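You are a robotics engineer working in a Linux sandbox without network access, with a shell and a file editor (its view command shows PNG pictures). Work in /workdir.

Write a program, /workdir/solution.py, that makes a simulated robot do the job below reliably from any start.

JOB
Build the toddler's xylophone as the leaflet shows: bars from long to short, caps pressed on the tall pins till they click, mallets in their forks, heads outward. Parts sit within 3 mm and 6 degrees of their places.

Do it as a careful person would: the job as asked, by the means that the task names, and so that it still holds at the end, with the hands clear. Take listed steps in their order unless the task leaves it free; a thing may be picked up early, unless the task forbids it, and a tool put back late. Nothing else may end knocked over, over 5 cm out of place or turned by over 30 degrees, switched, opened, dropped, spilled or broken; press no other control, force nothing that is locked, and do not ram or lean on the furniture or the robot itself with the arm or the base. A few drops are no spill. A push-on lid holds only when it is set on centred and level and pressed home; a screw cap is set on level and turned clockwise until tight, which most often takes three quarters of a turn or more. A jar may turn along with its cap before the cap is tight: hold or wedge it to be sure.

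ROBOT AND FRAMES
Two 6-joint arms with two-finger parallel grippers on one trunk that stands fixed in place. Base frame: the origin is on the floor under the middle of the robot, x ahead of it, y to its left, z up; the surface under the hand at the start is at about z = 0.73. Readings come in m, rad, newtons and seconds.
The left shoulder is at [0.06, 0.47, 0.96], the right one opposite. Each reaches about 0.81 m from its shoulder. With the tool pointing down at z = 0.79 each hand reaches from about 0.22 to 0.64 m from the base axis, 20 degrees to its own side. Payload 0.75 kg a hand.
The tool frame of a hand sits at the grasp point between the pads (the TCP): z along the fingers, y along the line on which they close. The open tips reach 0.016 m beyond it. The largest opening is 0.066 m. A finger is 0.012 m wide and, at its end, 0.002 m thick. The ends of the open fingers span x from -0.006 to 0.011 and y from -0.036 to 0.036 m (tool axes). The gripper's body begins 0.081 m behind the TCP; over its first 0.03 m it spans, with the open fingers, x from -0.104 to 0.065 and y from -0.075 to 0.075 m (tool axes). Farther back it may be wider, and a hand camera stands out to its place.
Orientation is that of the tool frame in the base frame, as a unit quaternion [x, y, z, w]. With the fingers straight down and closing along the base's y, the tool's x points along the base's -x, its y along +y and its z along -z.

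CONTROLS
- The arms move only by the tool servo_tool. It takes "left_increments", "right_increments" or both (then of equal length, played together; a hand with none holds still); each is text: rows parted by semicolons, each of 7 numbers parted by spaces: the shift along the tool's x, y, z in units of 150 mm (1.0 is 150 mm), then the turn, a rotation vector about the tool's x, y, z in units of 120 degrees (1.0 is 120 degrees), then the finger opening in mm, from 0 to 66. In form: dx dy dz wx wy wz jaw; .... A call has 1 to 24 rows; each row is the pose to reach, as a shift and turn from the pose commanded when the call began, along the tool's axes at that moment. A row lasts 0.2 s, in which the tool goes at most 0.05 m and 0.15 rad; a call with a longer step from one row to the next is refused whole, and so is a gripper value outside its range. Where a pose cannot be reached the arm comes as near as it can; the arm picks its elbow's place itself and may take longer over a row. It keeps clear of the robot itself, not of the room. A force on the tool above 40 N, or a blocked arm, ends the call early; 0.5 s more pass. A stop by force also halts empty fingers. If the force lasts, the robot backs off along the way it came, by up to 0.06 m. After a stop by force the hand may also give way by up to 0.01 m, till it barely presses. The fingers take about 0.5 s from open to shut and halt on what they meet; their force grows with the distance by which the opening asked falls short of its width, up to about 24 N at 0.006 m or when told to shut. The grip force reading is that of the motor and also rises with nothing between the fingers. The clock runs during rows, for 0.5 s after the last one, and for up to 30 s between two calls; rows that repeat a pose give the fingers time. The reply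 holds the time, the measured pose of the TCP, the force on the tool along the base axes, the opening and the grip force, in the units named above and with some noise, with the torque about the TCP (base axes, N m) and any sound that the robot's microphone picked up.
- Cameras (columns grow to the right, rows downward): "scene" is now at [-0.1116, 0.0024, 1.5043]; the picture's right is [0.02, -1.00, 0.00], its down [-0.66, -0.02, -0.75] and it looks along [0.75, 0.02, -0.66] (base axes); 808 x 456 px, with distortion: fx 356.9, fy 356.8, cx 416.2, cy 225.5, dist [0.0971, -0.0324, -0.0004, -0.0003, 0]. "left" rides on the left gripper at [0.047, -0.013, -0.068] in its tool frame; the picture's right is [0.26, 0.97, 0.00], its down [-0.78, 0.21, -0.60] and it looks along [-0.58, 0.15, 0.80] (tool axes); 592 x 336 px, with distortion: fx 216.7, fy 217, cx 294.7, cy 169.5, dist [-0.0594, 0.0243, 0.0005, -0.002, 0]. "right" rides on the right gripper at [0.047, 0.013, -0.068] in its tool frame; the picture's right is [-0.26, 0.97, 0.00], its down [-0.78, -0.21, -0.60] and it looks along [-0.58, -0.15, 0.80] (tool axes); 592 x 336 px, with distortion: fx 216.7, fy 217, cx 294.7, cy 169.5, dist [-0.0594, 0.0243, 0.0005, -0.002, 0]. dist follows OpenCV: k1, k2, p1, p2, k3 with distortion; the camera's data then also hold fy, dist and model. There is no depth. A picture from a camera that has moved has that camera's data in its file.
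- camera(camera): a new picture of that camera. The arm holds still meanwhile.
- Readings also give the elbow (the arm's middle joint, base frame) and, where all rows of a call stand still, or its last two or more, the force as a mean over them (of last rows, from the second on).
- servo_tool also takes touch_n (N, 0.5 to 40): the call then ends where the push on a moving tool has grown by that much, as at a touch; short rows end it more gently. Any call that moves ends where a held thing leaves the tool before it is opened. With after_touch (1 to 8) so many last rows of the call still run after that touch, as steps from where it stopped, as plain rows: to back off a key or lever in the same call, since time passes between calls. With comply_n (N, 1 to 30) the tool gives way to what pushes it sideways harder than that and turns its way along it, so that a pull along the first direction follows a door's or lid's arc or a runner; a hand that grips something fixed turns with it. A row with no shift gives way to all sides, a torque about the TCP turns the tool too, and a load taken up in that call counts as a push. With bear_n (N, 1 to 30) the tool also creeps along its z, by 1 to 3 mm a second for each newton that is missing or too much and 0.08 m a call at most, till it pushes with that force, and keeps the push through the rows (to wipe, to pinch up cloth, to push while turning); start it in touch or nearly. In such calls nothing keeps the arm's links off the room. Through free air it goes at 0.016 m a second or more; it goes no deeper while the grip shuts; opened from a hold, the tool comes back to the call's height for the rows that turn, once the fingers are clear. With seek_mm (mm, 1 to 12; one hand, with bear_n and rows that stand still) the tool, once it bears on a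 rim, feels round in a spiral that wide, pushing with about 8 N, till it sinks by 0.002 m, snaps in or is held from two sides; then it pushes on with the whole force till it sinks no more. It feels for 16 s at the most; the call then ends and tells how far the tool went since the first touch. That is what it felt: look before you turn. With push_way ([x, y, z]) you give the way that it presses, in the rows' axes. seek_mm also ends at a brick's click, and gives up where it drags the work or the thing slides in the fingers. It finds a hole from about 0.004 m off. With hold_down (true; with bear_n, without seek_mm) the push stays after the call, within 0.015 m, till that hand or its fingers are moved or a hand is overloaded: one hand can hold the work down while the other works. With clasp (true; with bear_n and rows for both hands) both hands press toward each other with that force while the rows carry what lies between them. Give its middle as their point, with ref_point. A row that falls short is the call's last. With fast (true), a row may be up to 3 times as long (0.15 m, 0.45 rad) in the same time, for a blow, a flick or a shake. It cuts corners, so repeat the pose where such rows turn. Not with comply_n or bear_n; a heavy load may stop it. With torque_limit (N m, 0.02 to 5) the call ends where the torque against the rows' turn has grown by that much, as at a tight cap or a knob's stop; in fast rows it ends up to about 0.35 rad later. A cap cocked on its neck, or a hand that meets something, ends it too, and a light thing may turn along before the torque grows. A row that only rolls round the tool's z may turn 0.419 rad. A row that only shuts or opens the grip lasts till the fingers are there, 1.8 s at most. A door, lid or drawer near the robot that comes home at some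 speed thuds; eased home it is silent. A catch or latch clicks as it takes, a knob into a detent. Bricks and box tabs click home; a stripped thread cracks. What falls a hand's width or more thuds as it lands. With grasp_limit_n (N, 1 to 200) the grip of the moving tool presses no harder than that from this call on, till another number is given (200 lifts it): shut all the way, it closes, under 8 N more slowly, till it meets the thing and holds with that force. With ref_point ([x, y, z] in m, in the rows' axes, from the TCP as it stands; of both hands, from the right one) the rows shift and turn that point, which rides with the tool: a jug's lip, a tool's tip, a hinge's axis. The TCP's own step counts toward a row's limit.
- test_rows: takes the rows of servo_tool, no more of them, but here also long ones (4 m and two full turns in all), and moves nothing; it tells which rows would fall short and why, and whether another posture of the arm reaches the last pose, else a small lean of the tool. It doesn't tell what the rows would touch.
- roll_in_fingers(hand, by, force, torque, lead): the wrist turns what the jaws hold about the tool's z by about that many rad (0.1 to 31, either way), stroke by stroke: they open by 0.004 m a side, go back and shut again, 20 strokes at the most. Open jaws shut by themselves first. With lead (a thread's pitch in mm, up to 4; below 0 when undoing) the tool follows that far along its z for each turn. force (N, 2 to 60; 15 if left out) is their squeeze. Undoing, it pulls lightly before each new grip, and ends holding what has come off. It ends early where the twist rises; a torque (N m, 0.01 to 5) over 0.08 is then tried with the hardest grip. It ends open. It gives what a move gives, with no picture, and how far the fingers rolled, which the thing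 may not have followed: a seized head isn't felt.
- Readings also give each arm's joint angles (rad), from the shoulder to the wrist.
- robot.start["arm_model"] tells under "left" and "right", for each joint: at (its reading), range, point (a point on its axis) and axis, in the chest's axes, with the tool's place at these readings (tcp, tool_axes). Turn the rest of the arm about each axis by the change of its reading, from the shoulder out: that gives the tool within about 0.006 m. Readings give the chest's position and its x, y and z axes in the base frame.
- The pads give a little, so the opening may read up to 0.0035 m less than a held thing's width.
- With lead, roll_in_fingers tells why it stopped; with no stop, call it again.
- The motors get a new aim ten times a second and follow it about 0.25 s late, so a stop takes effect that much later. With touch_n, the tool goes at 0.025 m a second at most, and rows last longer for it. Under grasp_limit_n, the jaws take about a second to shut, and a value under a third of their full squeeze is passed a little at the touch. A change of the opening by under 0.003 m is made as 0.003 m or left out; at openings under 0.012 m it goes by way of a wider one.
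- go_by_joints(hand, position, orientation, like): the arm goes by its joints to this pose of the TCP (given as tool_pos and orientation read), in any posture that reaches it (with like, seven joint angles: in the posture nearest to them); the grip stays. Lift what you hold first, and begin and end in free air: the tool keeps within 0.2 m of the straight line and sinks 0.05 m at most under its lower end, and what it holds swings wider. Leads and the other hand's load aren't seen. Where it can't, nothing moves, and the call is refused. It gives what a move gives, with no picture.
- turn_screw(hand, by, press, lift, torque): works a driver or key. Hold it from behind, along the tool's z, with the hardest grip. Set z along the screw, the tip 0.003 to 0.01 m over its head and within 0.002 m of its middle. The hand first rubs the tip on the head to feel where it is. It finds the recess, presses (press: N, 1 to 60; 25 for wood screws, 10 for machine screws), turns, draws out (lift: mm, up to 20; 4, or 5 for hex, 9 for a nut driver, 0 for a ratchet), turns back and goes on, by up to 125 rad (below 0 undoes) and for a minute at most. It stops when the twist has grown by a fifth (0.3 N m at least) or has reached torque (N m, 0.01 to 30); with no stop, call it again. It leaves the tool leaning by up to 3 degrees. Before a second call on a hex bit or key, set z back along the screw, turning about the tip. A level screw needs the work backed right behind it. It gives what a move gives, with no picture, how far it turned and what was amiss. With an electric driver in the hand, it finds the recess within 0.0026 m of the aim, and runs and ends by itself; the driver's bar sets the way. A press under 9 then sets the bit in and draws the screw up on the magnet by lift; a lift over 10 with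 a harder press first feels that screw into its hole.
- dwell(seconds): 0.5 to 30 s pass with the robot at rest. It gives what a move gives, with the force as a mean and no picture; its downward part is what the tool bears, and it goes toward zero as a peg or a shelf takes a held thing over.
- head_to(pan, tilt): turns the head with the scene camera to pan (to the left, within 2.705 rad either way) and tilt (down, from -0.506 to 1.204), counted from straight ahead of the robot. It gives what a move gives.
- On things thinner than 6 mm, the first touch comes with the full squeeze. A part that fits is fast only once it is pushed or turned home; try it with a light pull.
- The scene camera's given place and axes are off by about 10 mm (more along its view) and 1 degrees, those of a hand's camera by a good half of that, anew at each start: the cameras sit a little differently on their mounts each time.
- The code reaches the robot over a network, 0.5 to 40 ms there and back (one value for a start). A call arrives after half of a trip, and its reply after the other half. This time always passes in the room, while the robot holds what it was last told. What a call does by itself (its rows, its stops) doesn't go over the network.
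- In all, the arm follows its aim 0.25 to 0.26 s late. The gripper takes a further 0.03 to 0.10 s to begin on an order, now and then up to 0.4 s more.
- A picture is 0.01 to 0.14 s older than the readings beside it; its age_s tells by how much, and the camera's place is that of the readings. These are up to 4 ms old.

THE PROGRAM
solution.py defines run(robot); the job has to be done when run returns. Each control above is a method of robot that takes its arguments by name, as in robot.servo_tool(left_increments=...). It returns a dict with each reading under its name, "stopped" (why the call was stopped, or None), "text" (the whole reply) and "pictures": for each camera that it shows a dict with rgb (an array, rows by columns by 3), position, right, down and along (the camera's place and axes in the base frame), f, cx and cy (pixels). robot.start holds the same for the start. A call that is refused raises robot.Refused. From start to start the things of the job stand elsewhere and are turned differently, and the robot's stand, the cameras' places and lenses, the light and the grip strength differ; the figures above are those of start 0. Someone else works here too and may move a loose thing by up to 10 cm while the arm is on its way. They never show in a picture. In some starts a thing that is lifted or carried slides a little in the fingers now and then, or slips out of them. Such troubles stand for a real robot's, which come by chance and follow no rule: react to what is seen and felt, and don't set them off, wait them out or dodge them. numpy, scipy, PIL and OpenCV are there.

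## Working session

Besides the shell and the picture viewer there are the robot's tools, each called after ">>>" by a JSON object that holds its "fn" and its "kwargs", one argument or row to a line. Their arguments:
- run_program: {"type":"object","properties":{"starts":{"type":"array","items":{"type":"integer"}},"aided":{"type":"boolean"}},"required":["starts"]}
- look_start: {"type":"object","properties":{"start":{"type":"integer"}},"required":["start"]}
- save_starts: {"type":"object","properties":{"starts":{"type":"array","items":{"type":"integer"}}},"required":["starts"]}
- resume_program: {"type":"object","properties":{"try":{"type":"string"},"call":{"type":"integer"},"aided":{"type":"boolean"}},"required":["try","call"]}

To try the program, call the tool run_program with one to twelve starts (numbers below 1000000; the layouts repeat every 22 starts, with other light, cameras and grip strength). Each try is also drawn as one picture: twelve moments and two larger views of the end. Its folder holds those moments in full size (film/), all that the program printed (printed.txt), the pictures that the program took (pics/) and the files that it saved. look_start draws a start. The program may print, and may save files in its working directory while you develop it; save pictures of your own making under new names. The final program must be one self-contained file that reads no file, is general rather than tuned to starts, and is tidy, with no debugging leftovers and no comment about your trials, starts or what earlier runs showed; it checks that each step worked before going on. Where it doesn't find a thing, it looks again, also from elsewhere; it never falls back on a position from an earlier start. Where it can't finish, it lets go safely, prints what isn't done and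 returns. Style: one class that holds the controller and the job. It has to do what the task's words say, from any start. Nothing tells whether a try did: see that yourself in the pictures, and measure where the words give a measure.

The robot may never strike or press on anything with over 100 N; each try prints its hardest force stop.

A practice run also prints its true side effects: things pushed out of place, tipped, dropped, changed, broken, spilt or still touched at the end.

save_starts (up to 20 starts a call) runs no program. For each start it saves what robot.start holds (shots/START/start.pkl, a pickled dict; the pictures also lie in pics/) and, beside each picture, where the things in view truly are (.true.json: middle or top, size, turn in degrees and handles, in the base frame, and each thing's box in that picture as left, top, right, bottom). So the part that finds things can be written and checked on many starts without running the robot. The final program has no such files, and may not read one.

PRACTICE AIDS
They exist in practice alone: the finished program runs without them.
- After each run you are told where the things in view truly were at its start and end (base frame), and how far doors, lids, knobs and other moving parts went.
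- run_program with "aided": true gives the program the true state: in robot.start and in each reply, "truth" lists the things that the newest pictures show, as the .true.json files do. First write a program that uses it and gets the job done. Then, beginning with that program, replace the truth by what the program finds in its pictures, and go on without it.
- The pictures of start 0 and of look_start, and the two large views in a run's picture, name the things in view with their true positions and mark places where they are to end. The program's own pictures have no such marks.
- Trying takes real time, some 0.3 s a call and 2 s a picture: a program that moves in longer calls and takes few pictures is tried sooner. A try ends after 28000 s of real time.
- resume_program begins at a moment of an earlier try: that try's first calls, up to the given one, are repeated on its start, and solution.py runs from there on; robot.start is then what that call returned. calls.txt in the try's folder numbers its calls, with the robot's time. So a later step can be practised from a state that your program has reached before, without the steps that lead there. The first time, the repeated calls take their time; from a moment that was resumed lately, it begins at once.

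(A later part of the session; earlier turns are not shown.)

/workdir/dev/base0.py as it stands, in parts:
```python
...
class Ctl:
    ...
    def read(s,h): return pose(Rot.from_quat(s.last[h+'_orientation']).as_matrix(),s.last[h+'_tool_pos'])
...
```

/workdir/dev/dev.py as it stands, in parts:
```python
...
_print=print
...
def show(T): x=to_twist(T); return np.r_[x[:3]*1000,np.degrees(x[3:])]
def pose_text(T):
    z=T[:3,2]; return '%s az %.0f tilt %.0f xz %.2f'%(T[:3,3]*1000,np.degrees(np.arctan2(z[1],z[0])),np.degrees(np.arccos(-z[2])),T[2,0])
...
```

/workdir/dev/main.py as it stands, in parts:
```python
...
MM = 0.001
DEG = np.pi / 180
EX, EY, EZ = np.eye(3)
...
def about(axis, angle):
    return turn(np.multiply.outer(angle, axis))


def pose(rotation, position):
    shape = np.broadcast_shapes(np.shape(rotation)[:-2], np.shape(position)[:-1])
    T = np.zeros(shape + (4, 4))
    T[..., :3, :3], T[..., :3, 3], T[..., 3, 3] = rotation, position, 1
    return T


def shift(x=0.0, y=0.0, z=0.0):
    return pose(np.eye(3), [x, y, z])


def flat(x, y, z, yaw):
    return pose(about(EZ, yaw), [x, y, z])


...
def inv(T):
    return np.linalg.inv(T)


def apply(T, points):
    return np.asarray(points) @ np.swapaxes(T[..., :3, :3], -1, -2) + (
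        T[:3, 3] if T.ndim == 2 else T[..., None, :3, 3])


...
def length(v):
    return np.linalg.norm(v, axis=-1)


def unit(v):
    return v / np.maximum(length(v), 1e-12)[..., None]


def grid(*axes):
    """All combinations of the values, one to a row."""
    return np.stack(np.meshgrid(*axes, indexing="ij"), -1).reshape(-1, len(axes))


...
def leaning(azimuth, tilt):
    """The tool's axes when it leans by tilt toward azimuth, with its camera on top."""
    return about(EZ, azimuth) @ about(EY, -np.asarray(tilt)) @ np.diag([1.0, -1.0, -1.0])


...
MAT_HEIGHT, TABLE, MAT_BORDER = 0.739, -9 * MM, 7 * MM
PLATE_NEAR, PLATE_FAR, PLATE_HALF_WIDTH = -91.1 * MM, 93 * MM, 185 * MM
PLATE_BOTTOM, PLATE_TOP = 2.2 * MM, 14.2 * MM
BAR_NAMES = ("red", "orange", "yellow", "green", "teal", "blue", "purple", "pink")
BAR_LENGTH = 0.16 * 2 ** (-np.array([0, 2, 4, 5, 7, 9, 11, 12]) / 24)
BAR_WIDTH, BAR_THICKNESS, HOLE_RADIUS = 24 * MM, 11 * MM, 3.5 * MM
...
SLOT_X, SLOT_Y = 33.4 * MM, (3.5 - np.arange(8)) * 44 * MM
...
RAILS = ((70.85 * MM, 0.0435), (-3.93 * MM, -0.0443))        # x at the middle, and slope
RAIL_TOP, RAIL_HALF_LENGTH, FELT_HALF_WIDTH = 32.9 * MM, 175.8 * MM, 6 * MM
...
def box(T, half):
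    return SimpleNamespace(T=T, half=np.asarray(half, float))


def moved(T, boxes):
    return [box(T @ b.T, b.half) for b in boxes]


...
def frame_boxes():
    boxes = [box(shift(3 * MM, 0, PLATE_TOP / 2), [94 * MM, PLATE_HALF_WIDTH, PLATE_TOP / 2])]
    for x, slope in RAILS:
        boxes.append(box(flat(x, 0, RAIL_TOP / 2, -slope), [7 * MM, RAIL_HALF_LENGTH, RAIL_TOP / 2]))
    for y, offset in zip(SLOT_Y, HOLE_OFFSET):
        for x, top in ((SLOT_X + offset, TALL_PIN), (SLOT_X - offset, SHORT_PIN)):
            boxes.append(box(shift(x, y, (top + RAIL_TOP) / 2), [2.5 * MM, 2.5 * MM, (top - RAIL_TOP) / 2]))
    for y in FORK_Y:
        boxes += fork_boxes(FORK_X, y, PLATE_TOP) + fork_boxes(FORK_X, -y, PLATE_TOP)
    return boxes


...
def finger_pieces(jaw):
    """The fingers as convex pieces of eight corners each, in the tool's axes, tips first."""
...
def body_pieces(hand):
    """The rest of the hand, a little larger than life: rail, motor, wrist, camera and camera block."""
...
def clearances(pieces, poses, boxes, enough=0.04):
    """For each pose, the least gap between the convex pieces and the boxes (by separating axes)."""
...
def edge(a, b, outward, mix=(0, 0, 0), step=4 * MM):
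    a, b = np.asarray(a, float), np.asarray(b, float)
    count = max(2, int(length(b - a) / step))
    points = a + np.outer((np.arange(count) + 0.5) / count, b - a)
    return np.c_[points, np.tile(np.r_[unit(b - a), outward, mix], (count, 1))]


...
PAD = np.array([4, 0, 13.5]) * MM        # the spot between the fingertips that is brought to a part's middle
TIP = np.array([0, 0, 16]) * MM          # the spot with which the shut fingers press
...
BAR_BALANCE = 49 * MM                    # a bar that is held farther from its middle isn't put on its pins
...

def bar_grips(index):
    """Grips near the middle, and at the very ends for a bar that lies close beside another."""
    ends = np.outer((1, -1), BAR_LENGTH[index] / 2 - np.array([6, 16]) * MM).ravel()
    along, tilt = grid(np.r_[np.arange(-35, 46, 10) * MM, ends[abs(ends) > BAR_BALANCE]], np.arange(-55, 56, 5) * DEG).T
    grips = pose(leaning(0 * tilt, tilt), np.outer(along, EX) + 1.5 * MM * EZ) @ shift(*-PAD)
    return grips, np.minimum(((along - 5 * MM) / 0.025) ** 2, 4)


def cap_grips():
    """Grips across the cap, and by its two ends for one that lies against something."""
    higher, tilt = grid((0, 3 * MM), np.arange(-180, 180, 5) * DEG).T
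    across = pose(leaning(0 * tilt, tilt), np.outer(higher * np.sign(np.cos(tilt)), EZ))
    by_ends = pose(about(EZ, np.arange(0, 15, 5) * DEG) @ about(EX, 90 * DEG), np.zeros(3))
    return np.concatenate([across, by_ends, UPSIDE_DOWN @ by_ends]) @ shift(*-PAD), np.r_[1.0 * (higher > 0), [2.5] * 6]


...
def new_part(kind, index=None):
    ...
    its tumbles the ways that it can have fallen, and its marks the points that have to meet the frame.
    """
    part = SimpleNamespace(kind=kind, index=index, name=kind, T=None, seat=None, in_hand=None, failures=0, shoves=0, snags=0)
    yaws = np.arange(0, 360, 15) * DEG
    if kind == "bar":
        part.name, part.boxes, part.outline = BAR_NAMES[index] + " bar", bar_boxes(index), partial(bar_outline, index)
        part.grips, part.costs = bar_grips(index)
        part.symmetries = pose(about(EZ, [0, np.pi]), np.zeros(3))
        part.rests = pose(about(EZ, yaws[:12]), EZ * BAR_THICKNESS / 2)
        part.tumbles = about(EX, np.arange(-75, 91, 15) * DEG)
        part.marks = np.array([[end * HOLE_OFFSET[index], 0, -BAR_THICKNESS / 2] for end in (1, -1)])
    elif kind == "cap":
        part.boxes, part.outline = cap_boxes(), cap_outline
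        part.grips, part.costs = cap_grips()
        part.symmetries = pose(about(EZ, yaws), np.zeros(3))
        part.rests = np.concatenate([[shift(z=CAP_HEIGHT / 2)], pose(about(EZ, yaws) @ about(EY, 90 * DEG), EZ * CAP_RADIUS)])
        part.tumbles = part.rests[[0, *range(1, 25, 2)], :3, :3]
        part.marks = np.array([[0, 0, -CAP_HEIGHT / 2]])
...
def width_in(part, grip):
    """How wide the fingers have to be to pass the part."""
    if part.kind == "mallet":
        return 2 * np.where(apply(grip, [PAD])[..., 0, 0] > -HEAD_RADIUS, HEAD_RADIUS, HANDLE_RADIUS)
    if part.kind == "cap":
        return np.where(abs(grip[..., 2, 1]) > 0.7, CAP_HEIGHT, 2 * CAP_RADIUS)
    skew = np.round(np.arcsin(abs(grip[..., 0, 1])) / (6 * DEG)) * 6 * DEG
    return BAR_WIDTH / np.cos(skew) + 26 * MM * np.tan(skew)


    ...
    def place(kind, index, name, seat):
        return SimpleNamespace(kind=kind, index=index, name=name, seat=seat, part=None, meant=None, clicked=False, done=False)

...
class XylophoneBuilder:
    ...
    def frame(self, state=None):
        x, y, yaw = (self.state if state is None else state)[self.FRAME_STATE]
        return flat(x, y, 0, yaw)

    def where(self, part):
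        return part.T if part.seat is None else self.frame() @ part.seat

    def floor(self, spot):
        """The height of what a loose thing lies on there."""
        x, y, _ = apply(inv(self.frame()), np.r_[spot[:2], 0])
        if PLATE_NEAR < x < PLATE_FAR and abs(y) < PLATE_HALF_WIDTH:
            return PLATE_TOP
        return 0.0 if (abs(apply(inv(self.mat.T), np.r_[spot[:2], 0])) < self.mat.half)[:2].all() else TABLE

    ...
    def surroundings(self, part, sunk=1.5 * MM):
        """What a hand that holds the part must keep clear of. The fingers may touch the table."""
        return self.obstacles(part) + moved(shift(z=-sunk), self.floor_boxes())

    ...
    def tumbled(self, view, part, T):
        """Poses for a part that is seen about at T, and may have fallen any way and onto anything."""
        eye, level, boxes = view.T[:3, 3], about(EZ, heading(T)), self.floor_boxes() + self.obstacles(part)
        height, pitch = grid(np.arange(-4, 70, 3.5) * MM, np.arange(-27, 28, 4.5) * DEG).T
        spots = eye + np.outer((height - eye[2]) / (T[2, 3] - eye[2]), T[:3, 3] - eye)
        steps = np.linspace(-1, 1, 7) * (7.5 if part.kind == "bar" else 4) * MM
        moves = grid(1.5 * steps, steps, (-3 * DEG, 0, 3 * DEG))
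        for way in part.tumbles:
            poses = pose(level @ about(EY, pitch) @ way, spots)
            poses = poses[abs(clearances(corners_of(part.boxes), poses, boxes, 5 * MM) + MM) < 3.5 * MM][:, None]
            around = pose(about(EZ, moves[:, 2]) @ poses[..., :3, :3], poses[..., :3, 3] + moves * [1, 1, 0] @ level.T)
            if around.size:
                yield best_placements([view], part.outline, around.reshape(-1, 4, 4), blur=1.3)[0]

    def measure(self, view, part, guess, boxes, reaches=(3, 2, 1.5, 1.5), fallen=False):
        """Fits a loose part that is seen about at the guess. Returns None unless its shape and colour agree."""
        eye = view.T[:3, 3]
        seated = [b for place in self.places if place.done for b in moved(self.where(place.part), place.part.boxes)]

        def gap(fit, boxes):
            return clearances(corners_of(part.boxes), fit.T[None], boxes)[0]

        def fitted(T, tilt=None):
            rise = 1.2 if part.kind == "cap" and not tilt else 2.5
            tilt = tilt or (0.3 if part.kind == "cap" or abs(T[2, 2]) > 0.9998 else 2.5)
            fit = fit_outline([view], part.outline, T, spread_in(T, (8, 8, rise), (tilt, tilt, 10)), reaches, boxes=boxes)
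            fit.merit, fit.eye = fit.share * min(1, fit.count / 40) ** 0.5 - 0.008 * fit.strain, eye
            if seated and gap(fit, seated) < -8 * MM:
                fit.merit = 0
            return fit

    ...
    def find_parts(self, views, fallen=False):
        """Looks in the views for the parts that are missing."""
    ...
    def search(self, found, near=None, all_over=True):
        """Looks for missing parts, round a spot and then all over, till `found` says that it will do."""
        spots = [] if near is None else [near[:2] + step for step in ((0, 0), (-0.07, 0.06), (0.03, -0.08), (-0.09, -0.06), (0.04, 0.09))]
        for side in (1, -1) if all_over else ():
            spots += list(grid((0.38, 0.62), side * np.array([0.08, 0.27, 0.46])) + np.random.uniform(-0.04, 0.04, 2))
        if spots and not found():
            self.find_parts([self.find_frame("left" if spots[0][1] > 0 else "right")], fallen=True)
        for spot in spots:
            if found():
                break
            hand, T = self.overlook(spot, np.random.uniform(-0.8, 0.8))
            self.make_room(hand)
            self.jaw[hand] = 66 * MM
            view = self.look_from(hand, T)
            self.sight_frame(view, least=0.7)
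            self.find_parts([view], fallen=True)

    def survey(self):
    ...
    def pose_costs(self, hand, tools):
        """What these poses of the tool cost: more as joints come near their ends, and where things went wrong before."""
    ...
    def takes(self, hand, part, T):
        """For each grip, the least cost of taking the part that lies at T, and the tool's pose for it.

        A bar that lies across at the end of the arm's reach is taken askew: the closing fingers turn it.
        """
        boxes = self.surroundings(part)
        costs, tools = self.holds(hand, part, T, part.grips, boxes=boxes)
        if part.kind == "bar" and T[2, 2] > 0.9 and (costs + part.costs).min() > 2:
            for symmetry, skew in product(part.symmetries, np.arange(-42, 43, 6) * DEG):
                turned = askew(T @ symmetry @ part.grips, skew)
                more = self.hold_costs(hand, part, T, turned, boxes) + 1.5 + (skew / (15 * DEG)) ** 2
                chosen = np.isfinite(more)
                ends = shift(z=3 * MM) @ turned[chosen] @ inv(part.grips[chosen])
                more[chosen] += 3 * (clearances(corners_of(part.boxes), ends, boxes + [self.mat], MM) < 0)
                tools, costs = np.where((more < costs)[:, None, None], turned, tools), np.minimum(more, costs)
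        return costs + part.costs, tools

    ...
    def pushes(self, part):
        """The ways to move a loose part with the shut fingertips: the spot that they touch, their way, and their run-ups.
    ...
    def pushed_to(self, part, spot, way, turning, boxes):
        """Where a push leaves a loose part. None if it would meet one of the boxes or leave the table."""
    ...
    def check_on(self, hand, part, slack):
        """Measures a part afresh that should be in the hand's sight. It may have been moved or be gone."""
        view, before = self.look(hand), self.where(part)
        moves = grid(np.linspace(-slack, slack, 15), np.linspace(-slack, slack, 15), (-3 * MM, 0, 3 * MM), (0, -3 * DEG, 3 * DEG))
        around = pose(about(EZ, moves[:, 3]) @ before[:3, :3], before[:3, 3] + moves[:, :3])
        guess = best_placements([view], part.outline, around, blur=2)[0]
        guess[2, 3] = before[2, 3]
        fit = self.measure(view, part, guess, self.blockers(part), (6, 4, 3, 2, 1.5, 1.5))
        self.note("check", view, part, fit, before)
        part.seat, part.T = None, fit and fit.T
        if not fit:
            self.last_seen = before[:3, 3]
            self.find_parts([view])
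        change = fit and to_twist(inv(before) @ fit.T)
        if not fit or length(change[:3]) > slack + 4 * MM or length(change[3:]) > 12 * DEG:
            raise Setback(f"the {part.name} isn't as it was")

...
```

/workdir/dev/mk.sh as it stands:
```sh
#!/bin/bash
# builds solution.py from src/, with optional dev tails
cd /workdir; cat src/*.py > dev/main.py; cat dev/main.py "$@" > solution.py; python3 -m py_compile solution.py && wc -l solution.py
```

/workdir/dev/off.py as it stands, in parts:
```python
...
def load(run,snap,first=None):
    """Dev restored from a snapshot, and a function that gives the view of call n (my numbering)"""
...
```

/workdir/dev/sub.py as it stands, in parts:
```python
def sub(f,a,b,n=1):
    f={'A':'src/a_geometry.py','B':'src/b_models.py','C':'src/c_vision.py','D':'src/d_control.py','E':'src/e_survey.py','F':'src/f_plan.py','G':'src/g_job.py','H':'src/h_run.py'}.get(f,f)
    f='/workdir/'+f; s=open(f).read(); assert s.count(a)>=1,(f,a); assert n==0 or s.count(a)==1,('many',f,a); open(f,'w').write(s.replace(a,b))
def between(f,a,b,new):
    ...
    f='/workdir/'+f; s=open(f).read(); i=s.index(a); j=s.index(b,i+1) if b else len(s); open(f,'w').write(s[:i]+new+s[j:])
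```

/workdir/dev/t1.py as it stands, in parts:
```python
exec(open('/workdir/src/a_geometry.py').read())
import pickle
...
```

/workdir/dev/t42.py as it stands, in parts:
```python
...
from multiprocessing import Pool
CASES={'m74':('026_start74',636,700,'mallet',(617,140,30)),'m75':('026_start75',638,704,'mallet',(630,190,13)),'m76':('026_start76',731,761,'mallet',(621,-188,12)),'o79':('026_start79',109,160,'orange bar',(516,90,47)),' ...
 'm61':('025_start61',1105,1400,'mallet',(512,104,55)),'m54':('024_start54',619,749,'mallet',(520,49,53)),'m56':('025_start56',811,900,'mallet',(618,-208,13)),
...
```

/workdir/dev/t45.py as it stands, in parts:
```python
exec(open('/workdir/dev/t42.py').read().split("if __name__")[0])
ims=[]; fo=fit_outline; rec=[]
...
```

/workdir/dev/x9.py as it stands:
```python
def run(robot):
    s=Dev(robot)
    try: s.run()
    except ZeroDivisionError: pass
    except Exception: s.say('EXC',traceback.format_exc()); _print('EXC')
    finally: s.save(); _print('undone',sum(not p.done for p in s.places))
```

View /workdir/v/a.png

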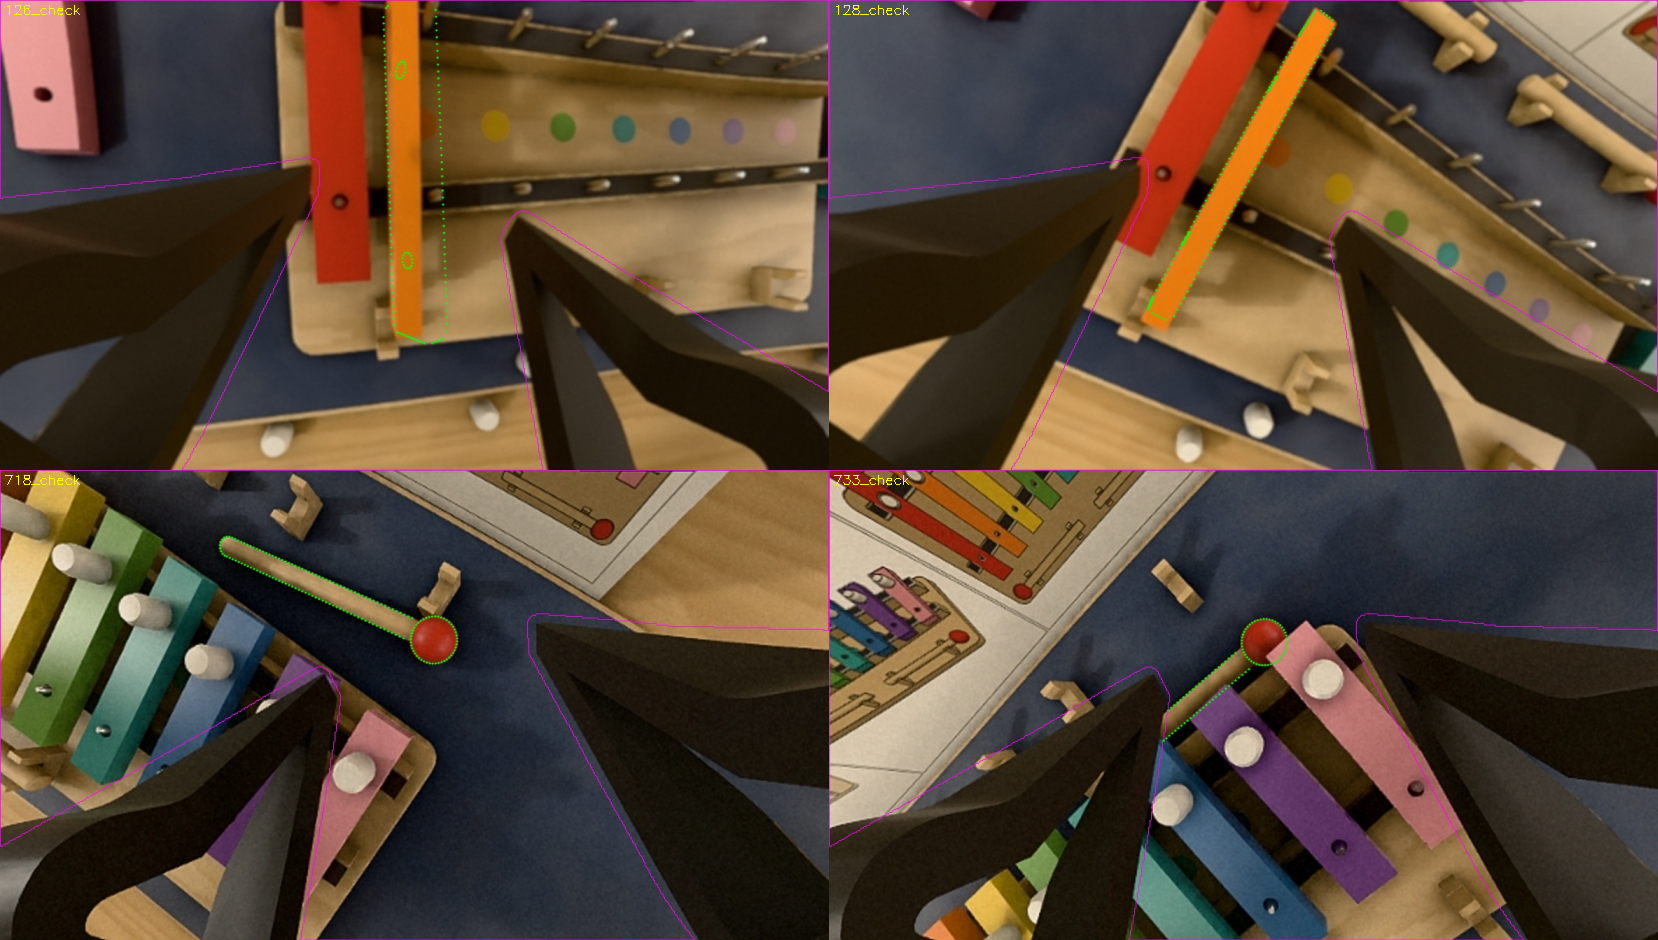

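```bash
cd /workdir; cat > dev/t47.py <<'EOF'
exec(open('/workdir/dev/off.py').read())
s,view=load('runs/026_start76','runs/026_start76/s/setback_733.pkl'); s.note=lambda*a:None; s.mishaps=[]
part=[p for p in s.parts if p.name=='mallet' and p.seat is None][0]; _print(show(part.T),apply(inv(s.frame()),part.T[:3,3])*1000)
boxes,own=s.surroundings(part,3*MM),moved(part.T,part.boxes)
ways=leaning(*grid(np.arange(-90,91,15)*DEG,np.arange(5,56,10)*DEG).T)
for spot,way,ru in s.pushes(part):
    if length(way)<.03 or length(way)>.04: continue
    end=s.pushed_to(part,spot,way,True,boxes); r=ru[1]; start=spot-r*unit(way)
    tools=pose(ways,np.r_[start[:2],max(s.floor(start),start[2])])@shift(*-TIP); ok=np.isfinite(s.pose_costs('right',tools))
    g=np.minimum.reduce([clearances(finger_pieces(0),shift(*k*(way+r*unit(way)))@tools,boxes) for k in (0,.5,1)]); b=clearances(body_pieces('right'),tools,boxes); o=clearances(finger_pieces(0),tools,own)
    k=np.argmax(np.where(ok,np.minimum(np.minimum(g,b),o-.002),-1))
    _print((spot-part.T[:3,3])*1000,way*1000,'path',end is not None,'reach',ok.sum(),'fingers %.1f body %.1f own %.1f'%(g[k]*1e3,b[k]*1e3,o[k]*1e3),pose_text(tools[k])[-24:])
EOF
python3 dev/t47.py
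```

```text
[ 620.2 -188.8   12.2   -1.    -0.9  -93.8] [  99.  -149.1   12.2]
[11.  73.4 -2. ] [-34.9   2.3  -0. ] path False reach 12 fingers -17.9 body 4.9 own 3.1 3] az 60 tilt 35 xz 0.57
[ 13.2 106.7  -2. ] [-34.9   2.3  -0. ] path False reach 9 fingers -19.8 body -5.5 own 2.6 3] az 15 tilt 35 xz 0.57
[ 8.7 40.1 -2. ] [-34.9   2.3  -0. ] path False reach 22 fingers -15.4 body 6.2 own 4.5 3] az 75 tilt 35 xz 0.57
[ 15.2 136.3  -2. ] [-34.9   2.3  -0. ] path False reach 4 fingers -21.1 body -24.6 own 0.4 5] az 30 tilt 45 xz 0.71
[ 6.8 10.6 -2. ] [-34.9   2.3  -0. ] path False reach 25 fingers -14.9 body 24.2 own -1.9 7] az 75 tilt 25 xz 0.42
[-1.1 74.2 -2. ] [34.9 -2.3  0. ] path False reach 27 fingers -10.6 body 18.7 own 12.2 7] az 75 tilt 25 xz 0.42
[  1.1 107.5  -2. ] [34.9 -2.3  0. ] path False reach 18 fingers -11.2 body 18.7 own 10.8 7] az 60 tilt 25 xz 0.42
[-3.3 40.9 -2. ] [34.9 -2.3  0. ] path False reach 35 fingers -13.3 body 35.1 own 7.1 .7] az 0 tilt 15 xz 0.26
[  3.1 137.1  -2. ] [34.9 -2.3  0. ] path False reach 12 fingers -16.8 body -5.4 own 10.5 .5] az 0 tilt 45 xz 0.71
[-5.3 11.4 -2. ] [34.9 -2.3  0. ] path False reach 43 fingers -9.7 body 31.0 own 1.0 ] az -15 tilt 15 xz 0.26
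[  9.9 147.8  -2. ] [ -2.3 -34.9  -0. ] path False reach 4 fingers -20.8 body -26.3 own 2.1 5] az 30 tilt 45 xz 0.71
[-0.  -0.1 -2. ] [ 2.3 34.9  0. ] path False reach 42 fingers -7.5 body 32.1 own -4.7 7] az 90 tilt 15 xz 0.26
[-13.    0.1   8. ] [35.  -0.3  0. ] path False reach 49 fingers -14.2 body 4.5 own 4.3 ] az -45 tilt 35 xz 0.57
[-11.3  -6.4   8. ] [30.5 17.2  0. ] path False reach 51 fingers -5.2 body 0.8 own 4.5 4] az 90 tilt 55 xz 0.82
[ -6.6 -11.2   8. ] [17.8 30.2  0. ] path False reach 53 fingers -4.6 body 0.8 own 5.1 4] az 90 tilt 55 xz 0.82
[ -0.1 -13.    8. ] [ 0.3 35.   0. ] path False reach 47 fingers -4.5 body 40.0 own 2.5 6] az 90 tilt 15 xz 0.26
[  6.4 -11.3   8. ] [-17.2  30.5   0. ] path False reach 38 fingers -7.5 body 40.0 own -0.4 6] az 75 tilt 15 xz 0.26
[11.2 -6.6  8. ] [-30.2  17.8   0. ] path False reach 33 fingers -9.0 body 34.6 own 3.8 ] az -15 tilt 15 xz 0.26
[13.  -0.1  8. ] [-35.    0.3   0. ] path False reach 29 fingers -15.0 body 0.5 own 1.6 ] az -30 tilt 35 xz 0.57
[11.3  6.4  8. ] [-30.5 -17.2   0. ] path False reach 28 fingers -9.4 body 0.8 own -1.8 4] az 75 tilt 55 xz 0.82
[ 6.6 11.2  8. ] [-17.8 -30.2   0. ] path False reach 30 fingers -9.8 body 30.2 own 2.5 7] az 75 tilt 25 xz 0.42
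[ 0.1 13.   8. ] [ -0.3 -35.    0. ] path False reach 33 fingers -6.2 body 32.4 own 1.8 3] az 90 tilt 35 xz 0.57
[-6.4 11.3  8. ] [ 17.2 -30.5   0. ] path False reach 37 fingers -7.9 body 36.6 own 2.4 6] az 75 tilt 15 xz 0.26
[-11.2   6.6   8. ] [ 30.2 -17.8   0. ] path False reach 43 fingers -8.9 body 40.0 own -0.9 6.1] az 0 tilt 5 xz 0.09
```

```bash
cd /workdir; cat > /tmp/e7.py <<'EOF'
import sys; sys.path.insert(0,'/workdir/dev')
from sub import *
# tapered plate
sub('A','PLATE_NEAR, PLATE_FAR, PLATE_HALF_WIDTH = -91.1 * MM, 93 * MM, 185 * MM\n','PLATE_NEAR, PLATE_FAR, PLATE_HALF_WIDTH, PLATE_TAPER = -91.1 * MM, 93 * MM, 185 * MM, 0.0435\n') if 'PLATE_NEAR, PLATE_FAR' in open('/workdir/src/a_geometry.py').read() else None
EOF
grep -n "PLATE_NEAR, PLATE_FAR\|^def frame_boxes\|frame_boxes()\|RAILS\[0\]" src/*.py
```

```text
src/b_models.py:6:PLATE_NEAR, PLATE_FAR, PLATE_HALF_WIDTH = -91.1 * MM, 93 * MM, 185 * MM
src/b_models.py:49:def frame_boxes():
src/b_models.py:146:    widening = RAILS[0][1] * PLATE_HALF_WIDTH
src/d_control.py:102:        return self.furniture + moved(self.frame(), frame_boxes()) + self.part_boxes(but)
src/d_control.py:313:        riding = frame_boxes()[1:] + [b for part in seated for b in moved(part.seat, part.boxes)]
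src/e_survey.py:65:        return moved(self.frame(), frame_boxes()[1:]) + self.part_boxes(but) + moved(shift(z=-2 * MM), [self.mat])
```

```bash
cd /workdir; cat > /tmp/e7.py <<'EOF'
import sys; sys.path.insert(0,'/workdir/dev')
from sub import *
sub('B','PLATE_BOTTOM, PLATE_TOP = 2.2 * MM, 14.2 * MM\n','PLATE_BOTTOM, PLATE_TOP = 2.2 * MM, 14.2 * MM\nPLATE_TAPER = 0.0435                                         # the slope of its far edge\n')
between('B','def frame_boxes():','    for y, offset in zip(SLOT_Y','''def plate_boxes():
    return [box(shift(-3 * MM, 0, PLATE_TOP / 2), [88 * MM, PLATE_HALF_WIDTH, PLATE_TOP / 2]),
            box(flat(PLATE_FAR - 10 * MM, 0, PLATE_TOP / 2, -PLATE_TAPER), [10 * MM, PLATE_HALF_WIDTH, PLATE_TOP / 2])]


def rail_boxes():
    return [box(flat(x, 0, RAIL_TOP / 2, -slope), [7 * MM, RAIL_HALF_LENGTH, RAIL_TOP / 2]) for x, slope in RAILS]


def frame_boxes():
    """What stands on the plate: rails, pins and forks."""
    boxes = rail_boxes()
''')
sub('B','widening = RAILS[0][1] *','widening = PLATE_TAPER *')
sub('D','moved(self.frame(), frame_boxes())','moved(self.frame(), plate_boxes() + frame_boxes())')
sub('D','frame_boxes()[1:]','frame_boxes()'); sub('E','frame_boxes()[1:]','frame_boxes()')
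sub('D','PLATE_NEAR < x < PLATE_FAR and','PLATE_NEAR < x < PLATE_FAR + PLATE_TAPER * y and')
# penetration test
sub('E','''        seated = [b for place in self.places if place.done for b in moved(self.where(place.part), place.part.boxes)]
''','''        solid = moved(self.frame(), plate_boxes() + rail_boxes()
                      + [b for place in self.places if place.done for b in moved(place.part.seat, place.part.boxes)])
''')
sub('E','if seated and gap(fit, seated) < -8 * MM:','if gap(fit, solid) < -8 * MM:')
# tumbled keeps the axis in the plane of sight
sub('E','''        steps = np.linspace(-1, 1, 7)''','''        _, beside, above = (eye - T[:3, 3]) @ level
        axes = level @ about(EZ, np.arcsin(np.clip(-np.tan(pitch) * beside / above, -1, 1))) @ about(EY, pitch)
        steps = np.linspace(-1, 1, 7)''')
sub('E','pose(level @ about(EY, pitch) @ way, spots)','pose(axes @ way, spots)')
sub('G','''            self.find_parts([view])
''','''            self.find_parts([view], fallen=True)
''')
# bars on edge
between('B','def bar_grips(index):','def cap_grips','''def bar_grips(index):
    """Grips near the middle, at the very ends for a bar that lies close beside another, and for one that stands on its edge."""
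    ends = np.outer((1, -1), BAR_LENGTH[index] / 2 - np.array([6, 16]) * MM).ravel()
    along, tilt, roll = np.vstack([
        grid(np.r_[np.arange(-35, 46, 10) * MM, ends[abs(ends) > BAR_BALANCE]], np.arange(-55, 56, 5) * DEG, [0]),
        grid(np.arange(-35, 46, 20) * MM, np.arange(-50, 51, 10) * DEG, (90 * DEG, -90 * DEG))]).T
    grips = pose(leaning(0 * tilt, tilt), np.c_[along, 0 * along, np.where(roll, 7 * MM, 1.5 * MM)]) @ shift(*-PAD)
    return pose(about(EX, roll), np.zeros(3)) @ grips, np.minimum(((along - 5 * MM) / 0.025) ** 2, 4)


''')
sub('B','''        part.rests = pose(about(EZ, yaws[:12]), EZ * BAR_THICKNESS / 2)
''','''        part.rests = np.concatenate([pose(about(EZ, yaws[:12]), EZ * BAR_THICKNESS / 2),
                                     pose(about(EZ, yaws[:12:2]) @ about(EX, 90 * DEG), EZ * BAR_WIDTH / 2)])
''')
sub('B','''    return BAR_WIDTH / np.cos(skew) + 26 * MM * np.tan(skew)
''','''    return np.where(abs(grip[..., 2, 1]) > 0.8, BAR_THICKNESS, BAR_WIDTH / np.cos(skew) + 26 * MM * np.tan(skew))
''')
sub('F','''                chosen = np.isfinite(more)
''','''                more[width_in(part, part.grips) < BAR_WIDTH] = np.inf
                chosen = np.isfinite(more)
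''')
sub('dev/t41.py','frame_boxes()[1:]','frame_boxes()')
sub('dev/t42.py','(617,140,30)','(618,131,56)')
EOF
python3 /tmp/e7.py; dev/mk.sh dev/dev.py dev/x9.py; python3 dev/t42.py m74 m75 m76 o79 m60 m61 m54 m56 b63 g57 | cut -c1-420
```

```text
2165 solution.py
m74: 19 visible, 0 good, 0.9 s/view; missed [663, 693]; wrong [(641, [2.0, 9.0, 3.0]), (644, [0.0, 7.0, 5.0]), (647, [-0.0, 8.0, 5.0]), (650, [-0.0, 7.0, 5.0]), (654, [0.0, 8.0, 5.0]), (656, [2.0, 8.0, 3.0]), (659, [-3.0, -1.0, -31.0]), (665, [3.0, 9.0, 2.0]), (669, [2.0, 8.0, 3.0]), (672, [0.0, 8.0, 5.0]), (675, [2.0, 8.0, 3.0]), (679, [2.0, 8.0, 3.0]), (682, [-9.0, -21.0, -37.0]), (686, [0.0, 8.0, 5.0]), (691, [2.0
m75: 22 visible, 12 good, 0.8 s/view; missed [645, 655, 657, 661, 665, 675, 679, 683, 688, 693]; wrong []
m76: 13 visible, 0 good, 0.2 s/view; missed [733, 735, 738, 741, 743, 745, 748, 750, 753, 755, 757, 759, 761]; wrong []
o79: 19 visible, 7 good, 3.4 s/view; missed [114, 116, 119, 128, 134, 136, 144, 150, 152, 156, 158]; wrong [(131, [22.0, -3.0, -3.0])]
m60: 5 visible, 7 good, 0.4 s/view; missed []; wrong [(822, [-170.0, -214.0, -56.0]), (831, [-157.0, -217.0, -56.0]), (834, [-157.0, -217.0, -55.0])]
m61: 7 visible, 6 good, 0.4 s/view; missed [1174]; wrong [(1165, [-202.0, -224.0, -51.0]), (1168, [-201.0, -224.0, -51.0])]
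m54: 24 visible, 23 good, 1.0 s/view; missed [628]; wrong []
m56: 23 visible, 15 good, 0.4 s/view; missed [817, 819, 827, 839, 849, 859, 867, 877]; wrong []
b63: 20 visible, 20 good, 0.8 s/view; missed [269, 285]; wrong [(267, [19.0, -22.0, 2.0]), (299, [15.0, -17.0, 0.0])]
g57: 9 visible, 9 good, 0.4 s/view; missed [195]; wrong [(230, [-5.0, -3.0, -6.0])]
```

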